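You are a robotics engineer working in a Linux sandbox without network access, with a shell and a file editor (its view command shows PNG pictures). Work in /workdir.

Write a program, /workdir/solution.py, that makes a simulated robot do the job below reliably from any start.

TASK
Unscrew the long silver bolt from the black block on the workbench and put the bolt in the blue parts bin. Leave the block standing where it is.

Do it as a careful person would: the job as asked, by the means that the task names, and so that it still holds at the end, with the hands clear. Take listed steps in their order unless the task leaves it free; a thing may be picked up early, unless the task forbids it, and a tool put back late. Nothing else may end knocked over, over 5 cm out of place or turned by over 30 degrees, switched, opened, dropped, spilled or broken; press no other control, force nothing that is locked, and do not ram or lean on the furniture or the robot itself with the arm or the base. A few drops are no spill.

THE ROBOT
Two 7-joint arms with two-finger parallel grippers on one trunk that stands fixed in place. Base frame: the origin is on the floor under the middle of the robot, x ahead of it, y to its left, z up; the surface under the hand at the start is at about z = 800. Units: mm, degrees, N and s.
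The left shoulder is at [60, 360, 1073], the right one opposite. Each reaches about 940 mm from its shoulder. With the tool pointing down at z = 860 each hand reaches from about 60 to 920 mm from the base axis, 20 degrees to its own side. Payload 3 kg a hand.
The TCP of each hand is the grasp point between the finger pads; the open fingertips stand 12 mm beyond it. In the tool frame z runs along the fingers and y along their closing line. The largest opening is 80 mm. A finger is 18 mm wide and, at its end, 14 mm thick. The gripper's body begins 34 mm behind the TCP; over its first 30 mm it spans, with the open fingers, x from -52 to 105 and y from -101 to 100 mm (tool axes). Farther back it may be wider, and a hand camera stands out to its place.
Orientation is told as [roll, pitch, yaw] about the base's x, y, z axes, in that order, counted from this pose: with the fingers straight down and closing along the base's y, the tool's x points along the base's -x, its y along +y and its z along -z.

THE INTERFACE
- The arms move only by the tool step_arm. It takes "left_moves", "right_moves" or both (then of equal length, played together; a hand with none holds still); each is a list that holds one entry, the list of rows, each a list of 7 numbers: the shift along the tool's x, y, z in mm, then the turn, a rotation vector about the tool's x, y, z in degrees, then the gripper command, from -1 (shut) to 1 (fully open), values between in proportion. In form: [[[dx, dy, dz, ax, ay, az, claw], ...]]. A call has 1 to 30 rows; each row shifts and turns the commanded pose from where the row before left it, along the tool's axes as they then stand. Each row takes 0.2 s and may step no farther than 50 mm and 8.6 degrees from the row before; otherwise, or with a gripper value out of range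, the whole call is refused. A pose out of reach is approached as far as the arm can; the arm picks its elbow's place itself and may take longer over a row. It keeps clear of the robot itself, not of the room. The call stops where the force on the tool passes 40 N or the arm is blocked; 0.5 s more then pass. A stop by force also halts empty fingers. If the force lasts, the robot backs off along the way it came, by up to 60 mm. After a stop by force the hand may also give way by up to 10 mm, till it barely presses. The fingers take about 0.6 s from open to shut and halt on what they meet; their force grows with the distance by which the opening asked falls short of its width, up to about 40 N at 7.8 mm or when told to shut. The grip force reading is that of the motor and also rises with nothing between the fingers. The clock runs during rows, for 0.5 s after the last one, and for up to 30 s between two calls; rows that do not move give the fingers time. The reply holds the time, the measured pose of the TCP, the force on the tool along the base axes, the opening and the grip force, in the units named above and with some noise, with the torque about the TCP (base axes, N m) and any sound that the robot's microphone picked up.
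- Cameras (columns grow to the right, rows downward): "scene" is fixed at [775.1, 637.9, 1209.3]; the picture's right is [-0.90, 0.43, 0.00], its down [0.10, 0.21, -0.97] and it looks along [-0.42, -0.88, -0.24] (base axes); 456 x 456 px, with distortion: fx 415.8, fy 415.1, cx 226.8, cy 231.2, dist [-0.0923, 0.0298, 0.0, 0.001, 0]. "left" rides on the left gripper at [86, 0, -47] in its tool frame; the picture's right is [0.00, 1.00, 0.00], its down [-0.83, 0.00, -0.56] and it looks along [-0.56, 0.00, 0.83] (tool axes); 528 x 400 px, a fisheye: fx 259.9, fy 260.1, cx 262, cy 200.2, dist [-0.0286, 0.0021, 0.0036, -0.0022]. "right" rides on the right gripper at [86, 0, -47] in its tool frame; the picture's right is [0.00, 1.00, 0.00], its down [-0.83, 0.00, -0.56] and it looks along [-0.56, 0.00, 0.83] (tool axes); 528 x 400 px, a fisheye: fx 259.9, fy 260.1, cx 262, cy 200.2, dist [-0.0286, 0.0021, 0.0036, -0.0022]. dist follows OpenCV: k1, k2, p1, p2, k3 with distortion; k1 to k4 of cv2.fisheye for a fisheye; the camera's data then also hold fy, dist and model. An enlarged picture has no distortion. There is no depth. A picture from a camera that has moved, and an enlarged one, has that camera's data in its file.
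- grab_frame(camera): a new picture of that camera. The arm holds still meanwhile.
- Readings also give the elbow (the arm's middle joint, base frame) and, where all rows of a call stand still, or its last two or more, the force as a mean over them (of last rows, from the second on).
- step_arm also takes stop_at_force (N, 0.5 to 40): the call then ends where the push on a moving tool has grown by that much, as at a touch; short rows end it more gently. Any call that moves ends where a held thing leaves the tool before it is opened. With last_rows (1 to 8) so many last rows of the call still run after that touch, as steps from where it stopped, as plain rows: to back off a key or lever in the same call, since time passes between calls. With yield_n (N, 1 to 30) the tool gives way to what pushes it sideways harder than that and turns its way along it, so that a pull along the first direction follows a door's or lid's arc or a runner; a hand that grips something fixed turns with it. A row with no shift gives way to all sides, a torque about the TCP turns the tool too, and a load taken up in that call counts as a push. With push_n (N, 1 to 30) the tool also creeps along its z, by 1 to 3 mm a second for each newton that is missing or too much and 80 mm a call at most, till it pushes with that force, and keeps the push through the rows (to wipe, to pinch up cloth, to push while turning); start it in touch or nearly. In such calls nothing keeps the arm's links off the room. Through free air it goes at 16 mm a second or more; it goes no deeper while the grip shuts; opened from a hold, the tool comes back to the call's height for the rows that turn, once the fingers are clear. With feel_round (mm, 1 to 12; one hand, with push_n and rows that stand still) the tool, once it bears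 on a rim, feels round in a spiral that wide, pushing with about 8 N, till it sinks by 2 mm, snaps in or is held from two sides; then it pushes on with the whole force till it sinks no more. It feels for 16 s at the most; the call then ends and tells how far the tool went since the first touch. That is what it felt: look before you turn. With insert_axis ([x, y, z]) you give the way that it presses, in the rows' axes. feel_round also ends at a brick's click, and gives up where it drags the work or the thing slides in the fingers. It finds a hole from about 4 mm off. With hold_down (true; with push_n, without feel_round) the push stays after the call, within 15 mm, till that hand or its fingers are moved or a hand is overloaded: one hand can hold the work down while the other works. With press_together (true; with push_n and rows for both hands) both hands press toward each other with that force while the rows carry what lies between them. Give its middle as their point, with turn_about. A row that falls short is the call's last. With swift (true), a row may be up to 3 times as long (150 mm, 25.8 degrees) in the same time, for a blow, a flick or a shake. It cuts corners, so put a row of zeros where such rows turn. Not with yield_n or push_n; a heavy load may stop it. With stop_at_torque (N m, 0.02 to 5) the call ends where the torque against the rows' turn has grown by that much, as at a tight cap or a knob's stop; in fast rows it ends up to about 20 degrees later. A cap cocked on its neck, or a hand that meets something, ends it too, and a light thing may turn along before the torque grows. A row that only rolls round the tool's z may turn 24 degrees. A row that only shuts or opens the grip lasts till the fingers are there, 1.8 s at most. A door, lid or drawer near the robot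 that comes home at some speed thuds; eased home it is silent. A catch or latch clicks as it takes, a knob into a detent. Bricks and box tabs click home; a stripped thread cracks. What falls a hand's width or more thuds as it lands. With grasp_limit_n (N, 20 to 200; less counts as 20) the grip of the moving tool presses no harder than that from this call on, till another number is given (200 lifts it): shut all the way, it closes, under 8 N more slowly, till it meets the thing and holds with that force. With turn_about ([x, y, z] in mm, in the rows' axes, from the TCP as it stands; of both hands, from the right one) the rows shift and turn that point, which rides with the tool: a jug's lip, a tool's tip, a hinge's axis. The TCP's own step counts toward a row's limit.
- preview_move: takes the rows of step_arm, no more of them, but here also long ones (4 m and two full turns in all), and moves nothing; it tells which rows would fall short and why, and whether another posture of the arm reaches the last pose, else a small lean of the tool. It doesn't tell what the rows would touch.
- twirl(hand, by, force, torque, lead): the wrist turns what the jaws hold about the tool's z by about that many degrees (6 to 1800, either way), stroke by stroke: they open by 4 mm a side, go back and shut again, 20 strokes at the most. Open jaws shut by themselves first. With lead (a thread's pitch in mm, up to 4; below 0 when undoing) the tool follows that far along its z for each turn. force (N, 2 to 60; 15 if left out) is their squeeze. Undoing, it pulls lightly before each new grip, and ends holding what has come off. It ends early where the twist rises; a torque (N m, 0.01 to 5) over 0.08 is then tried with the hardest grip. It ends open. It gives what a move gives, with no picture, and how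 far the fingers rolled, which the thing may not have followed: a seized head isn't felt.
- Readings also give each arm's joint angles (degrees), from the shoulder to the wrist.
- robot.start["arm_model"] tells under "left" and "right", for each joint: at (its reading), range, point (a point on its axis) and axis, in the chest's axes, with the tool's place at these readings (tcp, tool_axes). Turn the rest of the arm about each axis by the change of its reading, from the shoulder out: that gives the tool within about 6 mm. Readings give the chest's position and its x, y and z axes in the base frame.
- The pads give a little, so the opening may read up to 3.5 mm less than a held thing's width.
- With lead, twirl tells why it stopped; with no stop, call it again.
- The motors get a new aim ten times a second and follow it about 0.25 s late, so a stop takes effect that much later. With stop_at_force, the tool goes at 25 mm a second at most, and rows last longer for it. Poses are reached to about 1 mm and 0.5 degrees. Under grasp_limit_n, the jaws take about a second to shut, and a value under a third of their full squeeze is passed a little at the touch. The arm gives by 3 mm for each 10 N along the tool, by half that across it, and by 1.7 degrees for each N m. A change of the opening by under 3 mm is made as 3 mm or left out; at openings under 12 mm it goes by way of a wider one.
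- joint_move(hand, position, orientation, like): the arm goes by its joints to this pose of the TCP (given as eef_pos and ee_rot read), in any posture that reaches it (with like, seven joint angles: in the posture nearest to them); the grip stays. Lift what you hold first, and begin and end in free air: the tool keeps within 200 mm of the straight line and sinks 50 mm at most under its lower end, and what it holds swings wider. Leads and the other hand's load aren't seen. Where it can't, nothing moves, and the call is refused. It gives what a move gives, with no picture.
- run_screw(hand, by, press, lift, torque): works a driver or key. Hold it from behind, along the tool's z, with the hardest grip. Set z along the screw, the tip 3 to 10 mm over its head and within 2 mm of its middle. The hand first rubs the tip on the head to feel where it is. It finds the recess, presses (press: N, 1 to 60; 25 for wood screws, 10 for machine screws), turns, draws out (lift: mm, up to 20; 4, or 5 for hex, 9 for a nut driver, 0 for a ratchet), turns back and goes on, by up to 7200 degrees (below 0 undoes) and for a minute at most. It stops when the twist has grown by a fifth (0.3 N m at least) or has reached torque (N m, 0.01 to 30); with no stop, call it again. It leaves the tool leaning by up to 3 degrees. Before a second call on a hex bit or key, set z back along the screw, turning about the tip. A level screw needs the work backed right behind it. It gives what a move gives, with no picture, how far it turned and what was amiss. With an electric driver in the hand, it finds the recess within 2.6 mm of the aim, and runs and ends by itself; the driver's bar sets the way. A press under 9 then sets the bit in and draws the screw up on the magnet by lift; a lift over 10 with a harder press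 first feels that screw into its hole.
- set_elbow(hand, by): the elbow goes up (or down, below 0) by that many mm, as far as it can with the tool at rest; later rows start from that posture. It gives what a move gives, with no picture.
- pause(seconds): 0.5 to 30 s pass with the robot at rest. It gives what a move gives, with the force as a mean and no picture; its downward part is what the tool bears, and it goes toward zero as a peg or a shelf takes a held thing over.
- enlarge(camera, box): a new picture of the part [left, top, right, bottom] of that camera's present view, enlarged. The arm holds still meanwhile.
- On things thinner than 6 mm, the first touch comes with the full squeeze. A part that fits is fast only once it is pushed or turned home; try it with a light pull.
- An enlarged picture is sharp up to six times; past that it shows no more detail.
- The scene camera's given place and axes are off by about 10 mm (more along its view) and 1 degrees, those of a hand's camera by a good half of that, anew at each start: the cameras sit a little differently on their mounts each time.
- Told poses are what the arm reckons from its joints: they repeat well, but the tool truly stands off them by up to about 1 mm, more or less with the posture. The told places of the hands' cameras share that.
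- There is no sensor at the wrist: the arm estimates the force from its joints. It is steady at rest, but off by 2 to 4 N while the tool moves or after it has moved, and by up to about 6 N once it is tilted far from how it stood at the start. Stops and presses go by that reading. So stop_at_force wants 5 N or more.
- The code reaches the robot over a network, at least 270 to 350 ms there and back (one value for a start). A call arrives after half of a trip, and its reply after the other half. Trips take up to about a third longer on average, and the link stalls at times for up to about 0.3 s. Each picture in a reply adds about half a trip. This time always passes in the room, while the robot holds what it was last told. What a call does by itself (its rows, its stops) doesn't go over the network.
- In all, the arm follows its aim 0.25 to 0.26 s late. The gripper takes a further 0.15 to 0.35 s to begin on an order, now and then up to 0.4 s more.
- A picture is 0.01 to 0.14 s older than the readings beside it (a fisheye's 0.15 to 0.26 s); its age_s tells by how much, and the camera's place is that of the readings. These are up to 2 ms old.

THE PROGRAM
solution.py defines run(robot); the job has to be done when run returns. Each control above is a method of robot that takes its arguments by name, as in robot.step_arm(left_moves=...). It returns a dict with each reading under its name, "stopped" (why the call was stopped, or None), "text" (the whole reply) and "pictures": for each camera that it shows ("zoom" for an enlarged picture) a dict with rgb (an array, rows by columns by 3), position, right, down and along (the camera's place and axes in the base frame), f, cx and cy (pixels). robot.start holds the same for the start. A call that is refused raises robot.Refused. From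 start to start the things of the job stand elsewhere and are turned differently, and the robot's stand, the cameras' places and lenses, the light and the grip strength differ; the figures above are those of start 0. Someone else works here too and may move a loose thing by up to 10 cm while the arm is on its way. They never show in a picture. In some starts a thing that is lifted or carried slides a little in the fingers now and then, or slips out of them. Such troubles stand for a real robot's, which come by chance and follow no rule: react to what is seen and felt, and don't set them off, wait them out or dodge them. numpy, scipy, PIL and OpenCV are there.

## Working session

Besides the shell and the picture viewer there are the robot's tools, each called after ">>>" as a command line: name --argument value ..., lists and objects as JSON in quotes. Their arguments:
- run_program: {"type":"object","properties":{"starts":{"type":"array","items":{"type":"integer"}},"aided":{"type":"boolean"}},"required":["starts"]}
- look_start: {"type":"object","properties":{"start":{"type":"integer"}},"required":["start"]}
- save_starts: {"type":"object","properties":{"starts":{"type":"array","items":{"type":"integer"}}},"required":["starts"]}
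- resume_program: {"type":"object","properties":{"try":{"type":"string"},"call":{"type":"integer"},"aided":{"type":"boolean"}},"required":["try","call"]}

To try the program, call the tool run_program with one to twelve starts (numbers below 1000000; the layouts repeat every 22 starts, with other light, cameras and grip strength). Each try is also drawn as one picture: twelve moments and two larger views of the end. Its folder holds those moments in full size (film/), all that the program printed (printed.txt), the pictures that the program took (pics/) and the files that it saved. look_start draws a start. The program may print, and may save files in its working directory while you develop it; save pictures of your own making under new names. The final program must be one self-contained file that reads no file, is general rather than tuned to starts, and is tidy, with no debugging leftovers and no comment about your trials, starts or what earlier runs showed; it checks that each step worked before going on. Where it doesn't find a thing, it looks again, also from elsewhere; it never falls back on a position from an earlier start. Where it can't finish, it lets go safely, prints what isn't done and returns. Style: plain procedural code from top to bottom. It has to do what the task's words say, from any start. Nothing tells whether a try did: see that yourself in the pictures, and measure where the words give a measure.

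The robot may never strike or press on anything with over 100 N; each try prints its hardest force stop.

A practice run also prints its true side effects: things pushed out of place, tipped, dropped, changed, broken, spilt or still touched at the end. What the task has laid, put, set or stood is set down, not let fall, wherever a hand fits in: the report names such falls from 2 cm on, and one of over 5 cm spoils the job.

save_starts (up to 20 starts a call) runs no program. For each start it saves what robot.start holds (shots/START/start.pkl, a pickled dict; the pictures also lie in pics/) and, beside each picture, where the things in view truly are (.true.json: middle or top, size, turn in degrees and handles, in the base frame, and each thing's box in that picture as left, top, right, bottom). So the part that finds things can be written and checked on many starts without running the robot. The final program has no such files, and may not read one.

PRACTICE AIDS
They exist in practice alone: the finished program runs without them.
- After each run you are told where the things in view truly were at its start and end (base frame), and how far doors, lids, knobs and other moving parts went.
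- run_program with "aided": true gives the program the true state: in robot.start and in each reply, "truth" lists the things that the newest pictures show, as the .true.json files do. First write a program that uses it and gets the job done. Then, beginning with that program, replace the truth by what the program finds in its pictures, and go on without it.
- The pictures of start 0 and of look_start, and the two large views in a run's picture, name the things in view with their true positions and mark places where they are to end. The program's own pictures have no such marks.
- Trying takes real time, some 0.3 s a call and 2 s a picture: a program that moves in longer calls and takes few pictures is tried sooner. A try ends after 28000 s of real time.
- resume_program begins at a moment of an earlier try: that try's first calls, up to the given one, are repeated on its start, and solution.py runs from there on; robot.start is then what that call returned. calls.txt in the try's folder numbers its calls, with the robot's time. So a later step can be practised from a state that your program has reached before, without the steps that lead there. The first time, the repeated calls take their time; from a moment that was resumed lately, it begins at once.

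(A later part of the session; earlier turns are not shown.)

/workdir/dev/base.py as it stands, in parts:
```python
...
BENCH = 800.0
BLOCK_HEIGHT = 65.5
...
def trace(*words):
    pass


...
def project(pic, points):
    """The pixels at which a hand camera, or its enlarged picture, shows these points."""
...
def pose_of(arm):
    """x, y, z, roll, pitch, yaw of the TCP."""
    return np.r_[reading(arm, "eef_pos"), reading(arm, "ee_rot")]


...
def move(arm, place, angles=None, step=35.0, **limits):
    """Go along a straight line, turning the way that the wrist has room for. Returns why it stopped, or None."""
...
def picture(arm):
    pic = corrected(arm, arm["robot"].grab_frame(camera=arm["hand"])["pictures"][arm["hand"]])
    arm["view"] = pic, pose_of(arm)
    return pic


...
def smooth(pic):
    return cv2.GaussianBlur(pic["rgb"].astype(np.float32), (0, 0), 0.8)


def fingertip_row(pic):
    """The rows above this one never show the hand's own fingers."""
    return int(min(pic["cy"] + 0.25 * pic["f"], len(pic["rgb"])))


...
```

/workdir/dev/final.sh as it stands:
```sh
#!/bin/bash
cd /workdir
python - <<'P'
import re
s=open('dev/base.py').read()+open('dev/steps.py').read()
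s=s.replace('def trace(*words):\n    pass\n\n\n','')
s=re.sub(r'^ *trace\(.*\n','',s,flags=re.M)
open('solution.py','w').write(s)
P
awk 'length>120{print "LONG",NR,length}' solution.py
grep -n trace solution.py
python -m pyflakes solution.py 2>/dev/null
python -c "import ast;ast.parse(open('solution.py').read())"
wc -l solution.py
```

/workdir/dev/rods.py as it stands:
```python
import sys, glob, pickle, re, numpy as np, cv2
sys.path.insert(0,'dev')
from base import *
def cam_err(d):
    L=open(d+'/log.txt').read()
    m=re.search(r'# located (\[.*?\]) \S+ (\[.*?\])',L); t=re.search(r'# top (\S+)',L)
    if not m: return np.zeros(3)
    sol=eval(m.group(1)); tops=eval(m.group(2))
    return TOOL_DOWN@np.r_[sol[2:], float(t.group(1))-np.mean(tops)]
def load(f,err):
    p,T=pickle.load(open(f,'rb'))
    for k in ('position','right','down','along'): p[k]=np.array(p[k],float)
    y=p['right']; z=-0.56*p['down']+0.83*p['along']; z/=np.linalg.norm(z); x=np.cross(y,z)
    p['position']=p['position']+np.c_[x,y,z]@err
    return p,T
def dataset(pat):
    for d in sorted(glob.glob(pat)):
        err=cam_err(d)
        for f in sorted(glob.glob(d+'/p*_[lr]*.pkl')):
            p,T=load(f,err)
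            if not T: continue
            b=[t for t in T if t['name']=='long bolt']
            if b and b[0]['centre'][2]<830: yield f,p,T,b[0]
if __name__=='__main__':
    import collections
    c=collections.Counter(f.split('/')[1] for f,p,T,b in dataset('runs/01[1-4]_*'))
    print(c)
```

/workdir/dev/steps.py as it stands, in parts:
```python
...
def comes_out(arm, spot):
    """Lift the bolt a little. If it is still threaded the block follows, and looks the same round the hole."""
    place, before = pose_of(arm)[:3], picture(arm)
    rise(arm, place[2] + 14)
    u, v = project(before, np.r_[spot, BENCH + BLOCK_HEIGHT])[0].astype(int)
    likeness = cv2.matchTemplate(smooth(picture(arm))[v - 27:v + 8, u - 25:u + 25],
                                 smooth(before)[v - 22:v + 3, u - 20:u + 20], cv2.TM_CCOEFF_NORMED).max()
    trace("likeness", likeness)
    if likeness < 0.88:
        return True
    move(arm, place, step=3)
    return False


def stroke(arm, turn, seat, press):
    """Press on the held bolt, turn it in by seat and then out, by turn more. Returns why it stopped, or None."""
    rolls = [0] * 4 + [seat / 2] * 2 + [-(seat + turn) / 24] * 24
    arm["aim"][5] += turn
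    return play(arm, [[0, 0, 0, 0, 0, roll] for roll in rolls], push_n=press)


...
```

>>> run_program --starts '[3001,3002,3003,3004,3005,3006,3007,3008,3009,3010,3011,3012]'

```text
start 3001: the program ran to its end; ended at 345 s after 131 calls; force stops 0; side effects: none; picture: runs/033_start3001/film.png
truly, at the start (base frame, mm): long bolt middle [513.0, 82.0, 880.0], turned -90.0 degrees; parts bin middle [552.0, -96.0, 838.0], turned -7.0 degrees; test block middle [520.0, 100.0, 834.0], turned -90.0 degrees; dowel pin middle [572.0, -479.0, 831.0], turned -90.0 degrees; vise release button middle [866.0, 127.0, 848.0], slid to -0.0 (shut 0.0, open 6.0); dowel pin middle [572.0, -507.0, 831.0], turned -90.0 degrees; dowel pin middle [572.0, -535.0, 831.0], turned -90.0 degrees
truly, at the end (base frame, mm): long bolt middle [561.0, -107.0, 807.0], turned -96.0 degrees; parts bin middle [552.0, -96.0, 838.0], turned -7.0 degrees; test block middle [521.0, 99.0, 834.0], turned -92.0 degrees; vise handle middle [914.0, 14.0, 847.0], turned to 0.0 degrees (shut 0.0, open 360.0); vise release button middle [866.0, 127.0, 848.0], slid to -0.0 (shut 0.0, open 6.0); dowel pin middle [572.0, -479.0, 831.0], turned -90.0 degrees
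truly, parts that move: vise release button slides from 0 (shut) to 6 (open) mm: -0 at the start, -0 to -0 on the way, -0 at the end; vise jaw slides from 0 (shut) to 97 (open) mm: 61.6 at the start, 61.6 to 61.6 on the way, 61.6 at the end; vise handle turns from 0 (shut) to 360 (open) degrees: 0 at the start, 0 to 0 on the way, 0 at the end

start 3002: the program ran to its end; ended at 348 s after 131 calls; force stops 0; side effects: none; picture: runs/033_start3002/film.png
truly, at the start (base frame, mm): long bolt middle [513.0, 132.0, 880.0], turned -90.0 degrees; parts bin middle [430.0, -12.0, 838.0], turned -68.0 degrees; test block middle [520.0, 150.0, 834.0], turned -90.0 degrees; dowel pin middle [572.0, -429.0, 831.0], turned -90.0 degrees; dowel pin middle [572.0, -457.0, 831.0], turned -90.0 degrees; dowel pin middle [572.0, -485.0, 831.0], turned -90.0 degrees; parts bin middle [714.0, -440.0, 838.0], turned -90.0 degrees; medium bolt middle [702.0, -427.0, 807.0], turned -8.0 degrees; pin rack middle [572.0, -485.0, 811.0], turned -90.0 degrees
truly, at the end (base frame, mm): long bolt middle [415.0, 7.0, 807.0], turned 20.0 degrees; parts bin middle [430.0, -12.0, 838.0], turned -68.0 degrees; test block middle [519.0, 150.0, 834.0], turned -89.0 degrees; dowel pin middle [572.0, -485.0, 831.0], turned -90.0 degrees; dowel pin middle [572.0, -457.0, 831.0], turned -90.0 degrees; dowel pin middle [572.0, -429.0, 831.0], turned -90.0 degrees; pin rack middle [572.0, -485.0, 811.0], turned -90.0 degrees; silver housing bushing middle [570.0, -630.0, 829.0], slid to 0.0 (shut 0.0, open 12.0)
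truly, parts that move: silver housing bushing slides from 0 (shut) to 12 (open) mm: 0 at the start, 0 to 0 on the way, 0 at the end; vise release button slides from 0 (shut) to 6 (open) mm: -0 at the start, -0 to -0 on the way, -0 at the end; vise jaw slides from 0 (shut) to 97 (open) mm: 61.6 at the start, 61.6 to 61.6 on the way, 61.6 at the end; vise handle turns from 0 (shut) to 360 (open) degrees: 0 at the start, 0 to 0 on the way, 0 at the end

start 3003: the program ran to its end; ended at 357 s after 131 calls; force stops 0; side effects: none; picture: runs/033_start3003/film.png
truly, at the start (base frame, mm): long bolt middle [463.0, 32.0, 880.0], turned -90.0 degrees; parts bin middle [657.0, -160.0, 838.0], turned -13.0 degrees; test block middle [470.0, 50.0, 834.0], turned -90.0 degrees; vise release button middle [816.0, 77.0, 848.0], slid to -0.0 (shut 0.0, open 6.0); vise jaw middle [864.0, 146.0, 833.0], slid to 61.6 (shut 0.0, open 97.0); dowel pin middle [522.0, -529.0, 831.0], turned -90.0 degrees; vise handle middle [864.0, -36.0, 847.0], turned to 0.0 degrees (shut 0.0, open 360.0); dowel pin middle [522.0, -557.0, 831.0], turned -90.0 degrees; medium bolt middle [643.0, -501.0, 807.0], turned -76.0 degrees
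truly, at the end (base frame, mm): long bolt middle [627.0, -156.0, 807.0], turned 69.0 degrees; parts bin middle [657.0, -160.0, 838.0], turned -13.0 degrees; vise handle middle [864.0, -36.0, 847.0], turned to 0.0 degrees (shut 0.0, open 360.0); vise release button middle [816.0, 77.0, 848.0], slid to -0.0 (shut 0.0, open 6.0); test block middle [471.0, 51.0, 834.0], turned -88.0 degrees; medium bolt middle [683.0, -508.0, 807.0], turned -112.0 degrees; medium bolt middle [643.0, -501.0, 807.0], turned -76.0 degrees; vise jaw middle [864.0, 146.0, 833.0], slid to 61.6 (shut 0.0, open 97.0); short bolt middle [671.0, -530.0, 814.0], turned -139.0 degrees; parts bin middle [664.0, -540.0, 838.0], turned -90.0 degrees; medium bolt middle [652.0, -527.0, 807.0], turned -8.0 degrees
truly, parts that move: vise release button slides from 0 (shut) to 6 (open) mm: -0 at the start, -0 to -0 on the way, -0 at the end; vise jaw slides from 0 (shut) to 97 (open) mm: 61.6 at the start, 61.6 to 61.6 on the way, 61.6 at the end; vise handle turns from 0 (shut) to 360 (open) degrees: 0 at the start, 0 to 0 on the way, 0 at the end

start 3004: the program ran to its end; ended at 356 s after 129 calls; force stops 0; side effects: none; picture: runs/033_start3004/film.png
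truly, at the start (base frame, mm): long bolt middle [462.0, 82.0, 880.0], turned -90.0 degrees; parts bin middle [656.0, -260.0, 838.0], turned -30.0 degrees; dowel pin middle [522.0, -479.0, 831.0], turned -90.0 degrees; dowel pin middle [522.0, -507.0, 831.0], turned -90.0 degrees; dowel pin middle [522.0, -535.0, 831.0], turned -90.0 degrees; parts bin middle [664.0, -490.0, 838.0], turned -90.0 degrees; short bolt middle [671.0, -480.0, 814.0], turned -139.0 degrees; medium bolt middle [652.0, -476.0, 807.0], turned -8.0 degrees; pin rack middle [522.0, -535.0, 811.0], turned -90.0 degrees; short bolt middle [675.0, -478.0, 807.0], turned -123.0 degrees; test block middle [470.0, 100.0, 834.0], turned -90.0 degrees; vise release button middle [815.0, 127.0, 848.0], slid to -0.0 (shut 0.0, open 6.0); medium bolt middle [683.0, -484.0, 807.0], turned -124.0 degrees; medium bolt middle [691.0, -513.0, 810.0], turned 48.0 degrees; medium bolt middle [714.0, -502.0, 807.0], turned -179.0 degrees; vise jaw middle [864.0, 196.0, 833.0], slid to 61.6 (shut 0.0, open 97.0)
truly, at the end (base frame, mm): long bolt middle [672.0, -264.0, 807.0], turned 20.0 degrees; parts bin middle [656.0, -260.0, 838.0], turned -30.0 degrees; parts bin middle [664.0, -490.0, 838.0], turned -90.0 degrees; medium bolt middle [714.0, -502.0, 807.0], turned -179.0 degrees; medium bolt middle [691.0, -513.0, 810.0], turned 48.0 degrees; dowel pin middle [522.0, -479.0, 831.0], turned -90.0 degrees; dowel pin middle [522.0, -507.0, 831.0], turned -90.0 degrees; hex nut middle [870.0, -508.0, 816.0], turned -90.0 degrees; dowel pin middle [522.0, -535.0, 831.0], turned -90.0 degrees; pin rack middle [522.0, -535.0, 811.0], turned -90.0 degrees; parts bin middle [664.0, -610.0, 838.0], turned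 -90.0 degrees; vise handle middle [864.0, 14.0, 847.0], turned to 0.0 degrees (shut 0.0, open 360.0); hex nut middle [870.0, -572.0, 816.0], turned -90.0 degrees
truly, parts that move: vise release button slides from 0 (shut) to 6 (open) mm: -0 at the start, -0 to -0 on the way, -0 at the end; vise jaw slides from 0 (shut) to 97 (open) mm: 61.6 at the start, 61.6 to 61.6 on the way, 61.6 at the end; vise handle turns from 0 (shut) to 360 (open) degrees: 0 at the start, 0 to 0 on the way, 0 at the end; silver housing bushing slides from 0 (shut) to 12 (open) mm: 0 at the start, 0 to 0 on the way, 0 at the end

start 3005: the program ran to its end; ended at 329 s after 128 calls; force stops 0; side effects: none; picture: runs/033_start3005/film.png
truly, at the start (base frame, mm): long bolt middle [512.0, 82.0, 880.0], turned -90.0 degrees; parts bin middle [762.0, -222.0, 838.0], turned -79.0 degrees; test block middle [520.0, 100.0, 834.0], turned -90.0 degrees; dowel pin middle [572.0, -479.0, 831.0], turned -90.0 degrees; dowel pin middle [572.0, -507.0, 831.0], turned -90.0 degrees
truly, at the end (base frame, mm): long bolt middle [776.0, -233.0, 807.0], turned 154.0 degrees; parts bin middle [761.0, -222.0, 838.0], turned -79.0 degrees; vise handle middle [914.0, 14.0, 847.0], turned to 0.0 degrees (shut 0.0, open 360.0); vise release button middle [865.0, 127.0, 848.0], slid to -0.0 (shut 0.0, open 6.0); parts bin middle [714.0, -490.0, 838.0], turned -90.0 degrees; dowel pin middle [572.0, -479.0, 831.0], turned -90.0 degrees; test block middle [521.0, 102.0, 834.0], turned -91.0 degrees; hex nut middle [920.0, -508.0, 816.0], turned -90.0 degrees; dowel pin middle [572.0, -507.0, 831.0], turned -90.0 degrees
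truly, parts that move: vise release button slides from 0 (shut) to 6 (open) mm: -0 at the start, -0 to -0 on the way, -0 at the end; vise jaw slides from 0 (shut) to 97 (open) mm: 61.6 at the start, 61.6 to 61.6 on the way, 61.6 at the end; vise handle turns from 0 (shut) to 360 (open) degrees: 0 at the start, 0 to 0 on the way, 0 at the end

start 3006: the program ran to its end; ended at 341 s after 130 calls; force stops 0; side effects: none; picture: runs/033_start3006/film.png
truly, at the start (base frame, mm): long bolt middle [463.0, 82.0, 880.0], turned -90.0 degrees; parts bin middle [618.0, -145.0, 838.0], turned -150.0 degrees; test block middle [470.0, 100.0, 834.0], turned -90.0 degrees; vise release button middle [816.0, 127.0, 848.0], slid to -0.0 (shut 0.0, open 6.0); dowel pin middle [522.0, -479.0, 831.0], turned -90.0 degrees; dowel pin middle [522.0, -507.0, 831.0], turned -90.0 degrees; parts bin middle [664.0, -490.0, 838.0], turned -90.0 degrees
truly, at the end (base frame, mm): long bolt middle [626.0, -129.0, 807.0], turned 109.0 degrees; parts bin middle [618.0, -145.0, 838.0], turned -150.0 degrees; vise handle middle [864.0, 14.0, 847.0], turned to 0.0 degrees (shut 0.0, open 360.0); vise release button middle [816.0, 127.0, 848.0], slid to -0.0 (shut 0.0, open 6.0); test block middle [470.0, 101.0, 834.0], turned -89.0 degrees; parts bin middle [664.0, -490.0, 838.0], turned -90.0 degrees; vise jaw middle [864.0, 196.0, 833.0], slid to 61.6 (shut 0.0, open 97.0); dowel pin middle [522.0, -479.0, 831.0], turned -90.0 degrees
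truly, parts that move: vise release button slides from 0 (shut) to 6 (open) mm: -0 at the start, -0 to -0 on the way, -0 at the end; vise handle turns from 0 (shut) to 360 (open) degrees: 0 at the start, 0 to 0 on the way, 0 at the end; vise jaw slides from 0 (shut) to 97 (open) mm: 61.6 at the start, 61.6 to 61.6 on the way, 61.6 at the end

start 3007: the program ran to its end; ended at 349 s after 133 calls; force stops 0; side effects: none; picture: runs/033_start3007/film.png
truly, at the start (base frame, mm): long bolt middle [513.0, 132.0, 880.0], turned -90.0 degrees; parts bin middle [547.0, -145.0, 838.0], turned -173.0 degrees; test block middle [520.0, 150.0, 834.0], turned -90.0 degrees; dowel pin middle [572.0, -429.0, 831.0], turned -90.0 degrees; parts bin middle [714.0, -440.0, 838.0], turned -90.0 degrees; medium bolt middle [693.0, -401.0, 807.0], turned -76.0 degrees; dowel pin middle [572.0, -457.0, 831.0], turned -90.0 degrees; short bolt middle [721.0, -430.0, 814.0], turned -139.0 degrees; medium bolt middle [702.0, -427.0, 807.0], turned -8.0 degrees; short bolt middle [725.0, -428.0, 807.0], turned -123.0 degrees; dowel pin middle [572.0, -485.0, 831.0], turned -90.0 degrees; medium bolt middle [732.0, -435.0, 807.0], turned -124.0 degrees; medium bolt middle [741.0, -463.0, 810.0], turned 48.0 degrees; medium bolt middle [764.0, -453.0, 807.0], turned -179.0 degrees; pin rack middle [572.0, -485.0, 811.0], turned -90.0 degrees
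truly, at the end (base frame, mm): long bolt middle [569.0, -135.0, 807.0], turned -2.0 degrees; parts bin middle [547.0, -145.0, 838.0], turned -173.0 degrees; dowel pin middle [572.0, -429.0, 831.0], turned -90.0 degrees; test block middle [519.0, 149.0, 834.0], turned -90.0 degrees; medium bolt middle [693.0, -401.0, 807.0], turned -76.0 degrees; dowel pin middle [572.0, -457.0, 831.0], turned -90.0 degrees; parts bin middle [714.0, -440.0, 838.0], turned -90.0 degrees; dowel pin middle [572.0, -485.0, 831.0], turned -90.0 degrees; pin rack middle [572.0, -485.0, 811.0], turned -90.0 degrees; medium bolt middle [741.0, -463.0, 810.0], turned 48.0 degrees; vise handle middle [914.0, 64.0, 847.0], turned to 0.0 degrees (shut 0.0, open 360.0)
truly, parts that move: vise release button slides from 0 (shut) to 6 (open) mm: -0 at the start, -0 to -0 on the way, -0 at the end; vise handle turns from 0 (shut) to 360 (open) degrees: 0 at the start, 0 to 0 on the way, 0 at the end; vise jaw slides from 0 (shut) to 97 (open) mm: 61.6 at the start, 61.6 to 61.6 on the way, 61.6 at the end

start 3008: the program ran to its end; ended at 334 s after 129 calls; force stops 0; side effects: none; picture: runs/033_start3008/film.png
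truly, at the start (base frame, mm): long bolt middle [463.0, 82.0, 880.0], turned -90.0 degrees; parts bin middle [764.0, -31.0, 838.0], turned 13.0 degrees; test block middle [470.0, 100.0, 834.0], turned -90.0 degrees; medium bolt middle [643.0, -451.0, 807.0], turned -76.0 degrees; vise release button middle [816.0, 127.0, 848.0], slid to -0.0 (shut 0.0, open 6.0); dowel pin middle [522.0, -479.0, 831.0], turned -90.0 degrees; parts bin middle [664.0, -490.0, 838.0], turned -90.0 degrees
truly, at the end (base frame, mm): long bolt middle [746.0, -46.0, 807.0], turned -88.0 degrees; parts bin middle [764.0, -31.0, 838.0], turned 13.0 degrees; vise handle middle [864.0, 14.0, 847.0], turned to 0.0 degrees (shut 0.0, open 360.0); vise release button middle [816.0, 127.0, 848.0], slid to -0.0 (shut 0.0, open 6.0); vise jaw middle [864.0, 196.0, 833.0], slid to 61.6 (shut 0.0, open 97.0); test block middle [472.0, 101.0, 834.0], turned -90.0 degrees
truly, parts that move: vise release button slides from 0 (shut) to 6 (open) mm: -0 at the start, -0 to -0 on the way, -0 at the end; vise handle turns from 0 (shut) to 360 (open) degrees: 0 at the start, 0 to 0 on the way, 0 at the end; vise jaw slides from 0 (shut) to 97 (open) mm: 61.6 at the start, 61.6 to 61.6 on the way, 61.6 at the end

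start 3009: the program ran to its end; ended at 348 s after 133 calls; force stops 0; side effects: none; picture: runs/033_start3009/film.png
truly, at the start (base frame, mm): long bolt middle [463.0, 132.0, 880.0], turned -90.0 degrees; parts bin middle [827.0, -79.0, 838.0], turned -7.0 degrees; test block middle [470.0, 150.0, 834.0], turned -90.0 degrees; dowel pin middle [522.0, -429.0, 831.0], turned -90.0 degrees; parts bin middle [664.0, -440.0, 838.0], turned -90.0 degrees; dowel pin middle [522.0, -457.0, 831.0], turned -90.0 degrees; short bolt middle [671.0, -430.0, 814.0], turned -139.0 degrees; medium bolt middle [652.0, -427.0, 807.0], turned -8.0 degrees; medium bolt middle [682.0, -434.0, 807.0], turned -124.0 degrees; dowel pin middle [522.0, -485.0, 831.0], turned -90.0 degrees; vise release button middle [816.0, 177.0, 848.0], slid to -0.0 (shut 0.0, open 6.0); short bolt middle [693.0, -447.0, 807.0], turned 131.0 degrees; medium bolt middle [691.0, -463.0, 810.0], turned 48.0 degrees; medium bolt middle [714.0, -453.0, 807.0], turned -179.0 degrees; pin rack middle [522.0, -485.0, 811.0], turned -90.0 degrees; vise jaw middle [864.0, 246.0, 833.0], slid to 61.6 (shut 0.0, open 97.0)
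truly, at the end (base frame, mm): long bolt middle [814.0, -85.0, 807.0], turned 34.0 degrees; parts bin middle [827.0, -79.0, 838.0], turned -7.0 degrees; vise handle middle [864.0, 64.0, 847.0], turned to 0.0 degrees (shut 0.0, open 360.0); vise release button middle [816.0, 177.0, 848.0], slid to -0.0 (shut 0.0, open 6.0); vise jaw middle [864.0, 246.0, 833.0], slid to 61.6 (shut 0.0, open 97.0); parts bin middle [664.0, -440.0, 838.0], turned -90.0 degrees; test block middle [471.0, 150.0, 834.0], turned -91.0 degrees
truly, parts that move: vise release button slides from 0 (shut) to 6 (open) mm: -0 at the start, -0 to -0 on the way, -0 at the end; vise jaw slides from 0 (shut) to 97 (open) mm: 61.6 at the start, 61.6 to 61.6 on the way, 61.6 at the end; vise handle turns from 0 (shut) to 360 (open) degrees: 0 at the start, 0 to 0 on the way, 0 at the end

start 3010: the program ran to its end; ended at 348 s after 134 calls; force stops 0; side effects: none; picture: runs/033_start3010/film.png
truly, at the start (base frame, mm): long bolt middle [463.0, 82.0, 880.0], turned -90.0 degrees; parts bin middle [505.0, -134.0, 838.0], turned -153.0 degrees; vise release button middle [816.0, 127.0, 848.0], slid to -0.0 (shut 0.0, open 6.0); test block middle [470.0, 100.0, 834.0], turned -90.0 degrees; vise jaw middle [864.0, 196.0, 833.0], slid to 61.6 (shut 0.0, open 97.0); dowel pin middle [522.0, -479.0, 831.0], turned -90.0 degrees
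truly, at the end (base frame, mm): long bolt middle [526.0, -128.0, 807.0], turned -66.0 degrees; parts bin middle [505.0, -134.0, 838.0], turned -153.0 degrees; test block middle [471.0, 100.0, 834.0], turned -90.0 degrees; vise handle middle [864.0, 14.0, 847.0], turned to 0.0 degrees (shut 0.0, open 360.0); vise release button middle [816.0, 127.0, 848.0], slid to -0.0 (shut 0.0, open 6.0); dowel pin middle [522.0, -479.0, 831.0], turned -90.0 degrees; dowel pin middle [522.0, -507.0, 831.0], turned -90.0 degrees
truly, parts that move: vise release button slides from 0 (shut) to 6 (open) mm: -0 at the start, -0 to -0 on the way, -0 at the end; vise jaw slides from 0 (shut) to 97 (open) mm: 61.6 at the start, 61.6 to 61.6 on the way, 61.6 at the end; vise handle turns from 0 (shut) to 360 (open) degrees: 0 at the start, 0 to 0 on the way, 0 at the end

start 3011: the program ran to its end; ended at 354 s after 129 calls; force stops 0; side effects: none; picture: runs/033_start3011/film.png
truly, at the start (base frame, mm): long bolt middle [513.0, 82.0, 880.0], turned -90.0 degrees; parts bin middle [677.0, -155.0, 838.0], turned -7.0 degrees; test block middle [520.0, 100.0, 834.0], turned -90.0 degrees; dowel pin middle [572.0, -479.0, 831.0], turned -90.0 degrees; parts bin middle [714.0, -490.0, 838.0], turned -90.0 degrees; dowel pin middle [572.0, -507.0, 831.0], turned -90.0 degrees; vise release button middle [866.0, 127.0, 848.0], slid to -0.0 (shut 0.0, open 6.0); dowel pin middle [572.0, -535.0, 831.0], turned -90.0 degrees; short bolt middle [743.0, -497.0, 807.0], turned 131.0 degrees; vise jaw middle [914.0, 196.0, 833.0], slid to 61.6 (shut 0.0, open 97.0); medium bolt middle [741.0, -513.0, 810.0], turned 48.0 degrees; pin rack middle [572.0,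 -535.0, 811.0], turned -90.0 degrees; medium bolt middle [764.0, -503.0, 807.0], turned -179.0 degrees
truly, at the end (base frame, mm): long bolt middle [671.0, -157.0, 807.0], turned -118.0 degrees; parts bin middle [677.0, -155.0, 838.0], turned -7.0 degrees; vise handle middle [914.0, 14.0, 847.0], turned to 0.0 degrees (shut 0.0, open 360.0); vise release button middle [866.0, 127.0, 848.0], slid to -0.0 (shut 0.0, open 6.0); test block middle [521.0, 100.0, 834.0], turned -90.0 degrees; parts bin middle [714.0, -490.0, 838.0], turned -90.0 degrees; dowel pin middle [572.0, -479.0, 831.0], turned -90.0 degrees; dowel pin middle [572.0, -507.0, 831.0], turned -90.0 degrees
truly, parts that move: vise release button slides from 0 (shut) to 6 (open) mm: -0 at the start, -0 to -0 on the way, -0 at the end; vise jaw slides from 0 (shut) to 97 (open) mm: 61.6 at the start, 61.6 to 61.6 on the way, 61.6 at the end; vise handle turns from 0 (shut) to 360 (open) degrees: 0 at the start, 0 to 0 on the way, 0 at the end

start 3012: the program ran to its end; ended at 361 s after 129 calls; force stops 0; side effects: none; picture: runs/033_start3012/film.png
truly, at the start (base frame, mm): long bolt middle [462.0, 132.0, 880.0], turned -90.0 degrees; parts bin middle [602.0, -94.0, 838.0], turned 159.0 degrees; test block middle [470.0, 150.0, 834.0], turned -90.0 degrees; dowel pin middle [522.0, -429.0, 831.0], turned -90.0 degrees; dowel pin middle [522.0, -457.0, 831.0], turned -90.0 degrees; parts bin middle [664.0, -440.0, 838.0], turned -90.0 degrees; short bolt middle [671.0, -430.0, 814.0], turned -139.0 degrees; medium bolt middle [652.0, -426.0, 807.0], turned -8.0 degrees; dowel pin middle [522.0, -485.0, 831.0], turned -90.0 degrees; short bolt middle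 [675.0, -428.0, 807.0], turned -123.0 degrees; vise release button middle [815.0, 177.0, 848.0], slid to -0.0 (shut 0.0, open 6.0); medium bolt middle [683.0, -434.0, 807.0], turned -124.0 degrees; medium bolt middle [691.0, -463.0, 810.0], turned 48.0 degrees; pin rack middle [522.0, -485.0, 811.0], turned -90.0 degrees; medium bolt middle [714.0, -452.0, 807.0], turned -179.0 degrees; vise jaw middle [864.0, 246.0, 833.0], slid to 61.6 (shut 0.0, open 97.0)
truly, at the end (base frame, mm): long bolt middle [615.0, -107.0, 807.0], turned -166.0 degrees; parts bin middle [602.0, -94.0, 838.0], turned 159.0 degrees; test block middle [470.0, 150.0, 834.0], turned -92.0 degrees; vise handle middle [864.0, 64.0, 847.0], turned to 0.0 degrees (shut 0.0, open 360.0); vise release button middle [815.0, 177.0, 848.0], slid to -0.0 (shut 0.0, open 6.0); dowel pin middle [522.0, -429.0, 831.0], turned -90.0 degrees; parts bin middle [664.0, -440.0, 838.0], turned -90.0 degrees; dowel pin middle [522.0, -457.0, 831.0], turned -90.0 degrees
truly, parts that move: vise release button slides from 0 (shut) to 6 (open) mm: -0 at the start, -0 to -0 on the way, -0 at the end; vise jaw slides from 0 (shut) to 97 (open) mm: 61.6 at the start, 61.6 to 61.6 on the way, 61.6 at the end; vise handle turns from 0 (shut) to 360 (open) degrees: 0 at the start, 0 to 0 on the way, 0 at the end
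```

```bash
cd /workdir && cat > dev/lift4.py <<'E'
import sys
sys.path.insert(0,'dev')
from rods import *
R=[]
for d in sorted(glob.glob('runs/0[1-3][0-9]_start*')):
    if d[5:8]<'013': continue
    try: L=open(d+'/log.txt').read().split('\n')
    except: continue
    err=cam_err(d); ns=[]; spot=None
    for l in L:
        if 'grab_frame' in l: ns.append(int(l.split()[0]))
        if '# located' in l: spot=np.array(eval(re.search(r'\[.*?\]',l).group(0)))[:2]
        if '# likeness' in l:
            (a,Ta),(b,Tb)=[load(glob.glob(d+'/p%03d_*.pkl'%n)[0],err) for n in ns[-2:]]
            if b['position'][2]-a['position'][2]<7: continue
            hang=[t['centre'][2] for t in Tb if t['name']=='test block'][0]>837
            u,v=project(a,np.r_[spot,BENCH+BLOCK_HEIGHT])[0].astype(int)
            row=[]
            for f in (lambda x:x, lambda x:np.log(x+5), lambda x:np.minimum(x,0.5*np.percentile(x,75))):
                A,B=f(smooth(a)).astype(np.float32),f(smooth(b)).astype(np.float32)
                for (t,bo,w) in ((22,3,20),(30,8,25),(22,-2,14)):
                    row.append(cv2.matchTemplate(B[v-t-5:v+bo+5,u-w-5:u+w+5],A[v-t:v+bo,u-w:u+w],cv2.TM_CCOEFF_NORMED).max())
            R.append((hang,d[5:],np.array(row)))
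np.set_printoptions(precision=2,suppress=True)
for h,d,r in R:
    if h or r[0]>.55: print(h,d.ljust(14),r)
F=np.array([r for h,d,r in R if not h]); print(len(F),'free max',F.max(0),'\n 90%',np.percentile(F,90,axis=0))
E
python dev/lift4.py
```

```text
False 013_start4     [0.73 0.71 0.62 0.59 0.61 0.42 0.51 0.57 0.32]
True 017_start19    [1. 1. 1. 1. 1. 1. 1. 1. 1.]
True 017_start5     [0.97 0.98 0.98 0.98 0.98 0.99 0.98 0.98 0.98]
False 020_start3     [0.76 0.74 0.65 0.7  0.64 0.61 0.64 0.58 0.55]
False 022_start12    [0.62 0.52 0.63 0.59 0.46 0.59 0.57 0.44 0.56]
False 022_start17    [0.65 0.53 0.65 0.66 0.51 0.67 0.66 0.5  0.68]
False 032_start2005  [0.77 0.73 0.7  0.69 0.64 0.61 0.61 0.57 0.53]
False 032_start2007  [0.63 0.64 0.48 0.51 0.52 0.38 0.43 0.44 0.38]
51 free max [0.77 0.74 0.7  0.7  0.64 0.67 0.66 0.58 0.68] 
 90% [0.62 0.52 0.62 0.51 0.49 0.58 0.48 0.52 0.57]
```

```bash
cd /workdir && python - <<'E'
p='dev/steps.py'
s=open(p).read()
old=s[s.index('    likeness = cv2.matchTemplate'):s.index('def stroke')]
new='''    then, now = without_glare(before), without_glare(picture(arm))
    likeness = cv2.matchTemplate(now[v - 35:v + 13, u - 30:u + 30], then[v - 30:v + 8, u - 25:u + 25],
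                                 cv2.TM_CCOEFF_NORMED).max()
    trace("likeness", likeness)
    if likeness < 0.8:
        return True
    move(arm, place, step=3)
    return False


'''
s=s.replace(old,new)
open(p,'w').write(s)
p='dev/base.py'
s=open(p).read()
s=s.replace('''def fingertip_row(pic):''','''def without_glare(pic):
    rgb = smooth(pic)
    return np.minimum(rgb, np.float32(0.5 * np.percentile(rgb, 75)))


def fingertip_row(pic):''')
open(p,'w').write(s)
E
cat > dev/t_hang.py <<'E'
_bt = block_turned
_n = {"n": 0}
def block_turned(arm, spot, block):
    _n["n"] += 1
    if _n["n"] in (2, 4, 6, 8, 9, 10, 11):
        place = pose_of(arm)[:3]
        if comes_out(arm, spot):
            trace("WRONGLY FREE"); move(arm, place, step=3)
    return _bt(arm, spot, block)
E
cat dev/base.py dev/steps.py dev/t_hang.py dev/log.py > solution.py
```

```text
(no output)
```

>>> run_program --starts '[2005,2007,1010]' --aided true

```text
start 2005: the program ran to its end; ended at 375 s after 157 calls; force stops 0; side effects: none; picture: runs/034_start2005/film.png
truly, at the start (base frame, mm): long bolt middle [463.0, 82.0, 880.0], turned -90.0 degrees; parts bin middle [379.0, -33.0, 838.0], turned 24.0 degrees; test block middle [470.0, 100.0, 834.0], turned -90.0 degrees
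truly, at the end (base frame, mm): long bolt middle [405.0, 59.0, 807.0], turned 33.0 degrees; parts bin middle [374.0, 46.0, 838.0], turned 22.0 degrees; test block middle [472.0, 99.0, 834.0], turned -93.0 degrees; dowel pin middle [522.0, -479.0, 831.0], turned -90.0 degrees; dowel pin middle [522.0, -507.0, 831.0], turned -90.0 degrees; dowel pin middle [522.0, -535.0, 831.0], turned -90.0 degrees; pin rack middle [522.0, -535.0, 811.0], turned -90.0 degrees; silver housing bushing middle [520.0, -680.0, 829.0], slid to 0.0 (shut 0.0, open 12.0)
truly, parts that move: silver housing bushing slides from 0 (shut) to 12 (open) mm: 0 at the start, 0 to 0 on the way, 0 at the end; vise release button slides from 0 (shut) to 6 (open) mm: -0 at the start, -0 to -0 on the way, -0 at the end; vise handle turns from 0 (shut) to 360 (open) degrees: 0 at the start, 0 to 0 on the way, 0 at the end; vise jaw slides from 0 (shut) to 97 (open) mm: 61.6 at the start, 61.6 to 61.6 on the way, 61.6 at the end

start 2007: the program ran to its end; ended at 356 s after 158 calls; force stops 0; side effects: none; picture: runs/034_start2007/film.png
truly, at the start (base frame, mm): long bolt middle [463.0, 82.0, 880.0], turned -90.0 degrees; parts bin middle [661.0, -7.0, 838.0], turned -25.0 degrees; test block middle [470.0, 100.0, 834.0], turned -90.0 degrees; vise release button middle [816.0, 127.0, 848.0], slid to -0.0 (shut 0.0, open 6.0); vise jaw middle [864.0, 196.0, 833.0], slid to 61.6 (shut 0.0, open 97.0); parts bin middle [664.0, -490.0, 838.0], turned -90.0 degrees; dowel pin middle [522.0, -479.0, 831.0], turned -90.0 degrees; vise handle middle [864.0, 14.0, 847.0], turned to 0.0 degrees (shut 0.0, open 360.0); dowel pin middle [522.0, -507.0, 831.0], turned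 -90.0 degrees; medium bolt middle [714.0, -503.0, 807.0], turned -179.0 degrees; medium bolt middle [691.0, -513.0, 810.0], turned 48.0 degrees
truly, at the end (base frame, mm): long bolt middle [684.0, -20.0, 807.0], turned 157.0 degrees; parts bin middle [661.0, -7.0, 838.0], turned -25.0 degrees; vise handle middle [864.0, 14.0, 847.0], turned to 0.0 degrees (shut 0.0, open 360.0); vise release button middle [816.0, 127.0, 848.0], slid to -0.0 (shut 0.0, open 6.0); test block middle [474.0, 99.0, 834.0], turned -97.0 degrees; vise jaw middle [864.0, 196.0, 833.0], slid to 61.6 (shut 0.0, open 97.0); dowel pin middle [522.0, -479.0, 831.0], turned -90.0 degrees; dowel pin middle [522.0, -507.0, 831.0], turned -90.0 degrees; dowel pin middle [522.0, -535.0, 831.0], turned -90.0 degrees; pin rack middle [522.0, -535.0, 811.0], turned -90.0 degrees; silver housing bushing middle [520.0, -680.0, 829.0], slid to 0.0 (shut 0.0, open 12.0); bearing housing middle [520.0, -680.0, 812.0], turned -90.0 degrees
truly, parts that move: vise release button slides from 0 (shut) to 6 (open) mm: -0 at the start, -0 to -0 on the way, -0 at the end; vise jaw slides from 0 (shut) to 97 (open) mm: 61.6 at the start, 61.6 to 61.6 on the way, 61.6 at the end; vise handle turns from 0 (shut) to 360 (open) degrees: 0 at the start, 0 to 0 on the way, 0 at the end; silver housing bushing slides from 0 (shut) to 12 (open) mm: 0 at the start, 0 to 0 on the way, 0 at the end

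start 1010: the program ran to its end; ended at 376 s after 157 calls; force stops 0; side effects: none; picture: runs/034_start1010/film.png
truly, at the start (base frame, mm): long bolt middle [463.0, 132.0, 880.0], turned -90.0 degrees; parts bin middle [602.0, -94.0, 838.0], turned 159.0 degrees; dowel pin middle [522.0, -429.0, 831.0], turned -90.0 degrees; dowel pin middle [522.0, -457.0, 831.0], turned -90.0 degrees; test block middle [470.0, 150.0, 834.0], turned -90.0 degrees; parts bin middle [664.0, -440.0, 838.0], turned -90.0 degrees; dowel pin middle [522.0, -485.0, 831.0], turned -90.0 degrees; medium bolt middle [652.0, -427.0, 807.0], turned -8.0 degrees; short bolt middle [671.0, -430.0, 814.0], turned -139.0 degrees; medium bolt middle [682.0, -434.0, 807.0], turned -124.0 degrees; pin rack middle [522.0, -485.0, 811.0], turned -90.0 degrees; medium bolt middle [691.0, -463.0, 810.0], turned 48.0 degrees; medium bolt middle [714.0, -453.0, 807.0], turned -179.0 degrees; parts bin middle [664.0, -560.0, 838.0], turned -90.0 degrees; small nut middle [618.0, -560.0, 810.0], turned -75.0 degrees
truly, at the end (base frame, mm): long bolt middle [605.0, -85.0, 807.0], turned 62.0 degrees; parts bin middle [602.0, -94.0, 838.0], turned 159.0 degrees; test block middle [472.0, 151.0, 834.0], turned -90.0 degrees; vise handle middle [864.0, 64.0, 847.0], turned to 0.0 degrees (shut 0.0, open 360.0); vise release button middle [816.0, 177.0, 848.0], slid to -0.0 (shut 0.0, open 6.0); dowel pin middle [522.0, -429.0, 831.0], turned -90.0 degrees; parts bin middle [664.0, -440.0, 838.0], turned -90.0 degrees; dowel pin middle [522.0, -457.0, 831.0], turned -90.0 degrees
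truly, parts that move: vise release button slides from 0 (shut) to 6 (open) mm: -0 at the start, -0 to -0 on the way, -0 at the end; vise handle turns from 0 (shut) to 360 (open) degrees: 0 at the start, 0 to 0 on the way, 0 at the end; vise jaw slides from 0 (shut) to 97 (open) mm: 61.6 at the start, 61.6 to 61.6 on the way, 61.6 at the end
```

```bash
cd /workdir && for s in 2005 2007 1010; do grep -h -E "likeness|WRONGLY" runs/034_start$s/log.txt | awk '{printf "%s ", substr($3,1,4)}'; echo; done; python dev/sumd.py 034 | grep -v likeness | cut -c1-200; dev/final.sh; cp solution.py dev/final_v3.py
```

```text
0.99 0.99 0.99 0.99 0.99 0.99 0.99 0.51 
0.99 0.99 0.99 0.99 0.99 0.99 0.99 0.47 
0.99 0.99 0.99 0.99 0.99 0.98 0.98 0.36 
== 034_start1010 
   22 top 904.3
   148 release [0.0, 0.0] 850.6 [-18.0, 0.0, -21.0] 0.0
   end [605, -85, 807] y62 bin [602, -94, 838] y159 block [472, 151, 834] y-90
== 034_start2005 
   21 top 904.3
   148 release [0.0, 0.0] 850.6 [-18.0, 0.0, -158.0] 0.0
   end [405, 59, 807] y33 bin [374, 46, 838] y22 block [472, 99, 834] y-93
== 034_start2007 
   23 top 904.8
   149 release [0.0, 0.0] 850.6 [18.0, 0.0, -25.0] 0.0
   end [684, -20, 807] y157 bin [661, -7, 838] y-25 block [474, 99, 834] y-97
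829 solution.py
```

```bash
cd /workdir && python - <<'E'
import ast,re
s=open('solution.py').read(); t=ast.parse(s)
names=[n.name for n in t.body if isinstance(n,(ast.FunctionDef,ast.ClassDef))]+[x.id for n in t.body if isinstance(n,ast.Assign) for x in n.targets]
print('unused:',[n for n in names if len(re.findall(r'\b%s\b'%n,s))<2])
print('open/print:',[l.strip() for l in s.split('\n') if re.search(r'\bopen\(|print\(|truth|pickle',l)])
for f in t.body:
    if isinstance(f,ast.FunctionDef):
        st={n.id for n in ast.walk(f) if isinstance(n,ast.Name) and isinstance(n.ctx,ast.Store)}|{a.arg for a in f.args.args}
        ld={n.id for n in ast.walk(f) if isinstance(n,ast.Name) and isinstance(n.ctx,ast.Load)}
        if st-ld-{'_'}: print(f.name,st-ld)
E
sed -n '/^def comes_out/,/^def take_out/p' solution.py
```

```text
unused: ['run']
open/print: ['print("Not done: the bolt isn\'t in the blue bin, because %s." % why)']
def comes_out(arm, spot):
    """Lift the bolt a little. If it is still threaded the block follows, and looks the same round the hole."""
    place, before = pose_of(arm)[:3], picture(arm)
    rise(arm, place[2] + 14)
    u, v = project(before, np.r_[spot, BENCH + BLOCK_HEIGHT])[0].astype(int)
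    then, now = without_glare(before), without_glare(picture(arm))
    likeness = cv2.matchTemplate(now[v - 35:v + 13, u - 30:u + 30], then[v - 30:v + 8, u - 25:u + 25],
                                 cv2.TM_CCOEFF_NORMED).max()
    if likeness < 0.8:
        return True
    move(arm, place, step=3)
    return False


def stroke(arm, turn, seat, press):
    """Press on the held bolt, turn it in by seat and then out, by turn more. Returns why it stopped, or None."""
    rolls = [0] * 4 + [seat / 2] * 2 + [-(seat + turn) / 24] * 24
    arm["aim"][5] += turn
    return play(arm, [[0, 0, 0, 0, 0, roll] for roll in rolls], push_n=press)


def unscrew(arm, head, block):
    """Turn the bolt out stroke by stroke, by half a turn more than its length needs. Returns whether it came out."""
    spot, top, free_top = head[:2], head[2], BENCH + BLOCK_HEIGHT + BOLT_LENGTH
    to_go, press = 60 * max(2, round(6 * ((free_top - top) / PITCH + 0.5))), PRESS
    for _ in range(to_go // STROKE + 10):
        turn, seat = to_go % STROKE or STROKE, SEAT if to_go <= 2 * STROKE else 0
        if not HEAD_FLATS - 3.5 < set_opening(arm, 0) < HEAD_FLATS + 2.5 or stroke(arm, turn, seat, press):
            break
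        turned = block_turned(arm, spot, block)
        if abs(turned) > 15:
            turn_block(arm, -turned)
            turn, press = turn - 60 * round(turned / 60), min(press + 3, 2 * PRESS)
        to_go, top = to_go - turn, min(top + PITCH * turn / 360, free_top)
        if to_go <= 0:
            if comes_out(arm, spot):
                arm["bolt"] = np.array([[0, 0, OVER_HEAD], [0, 0, OVER_HEAD + BOLT_LENGTH]])
                return True
            to_go = STROKE
        set_opening(arm, 21)
        travel(arm, spot, top + OVER_HEAD, nearest_angle(arm["aim"][5], easy_yaw(arm) - STROKE / 2, 60))
    set_opening(arm, 30)
    return False


def take_out(arm, scene):
```

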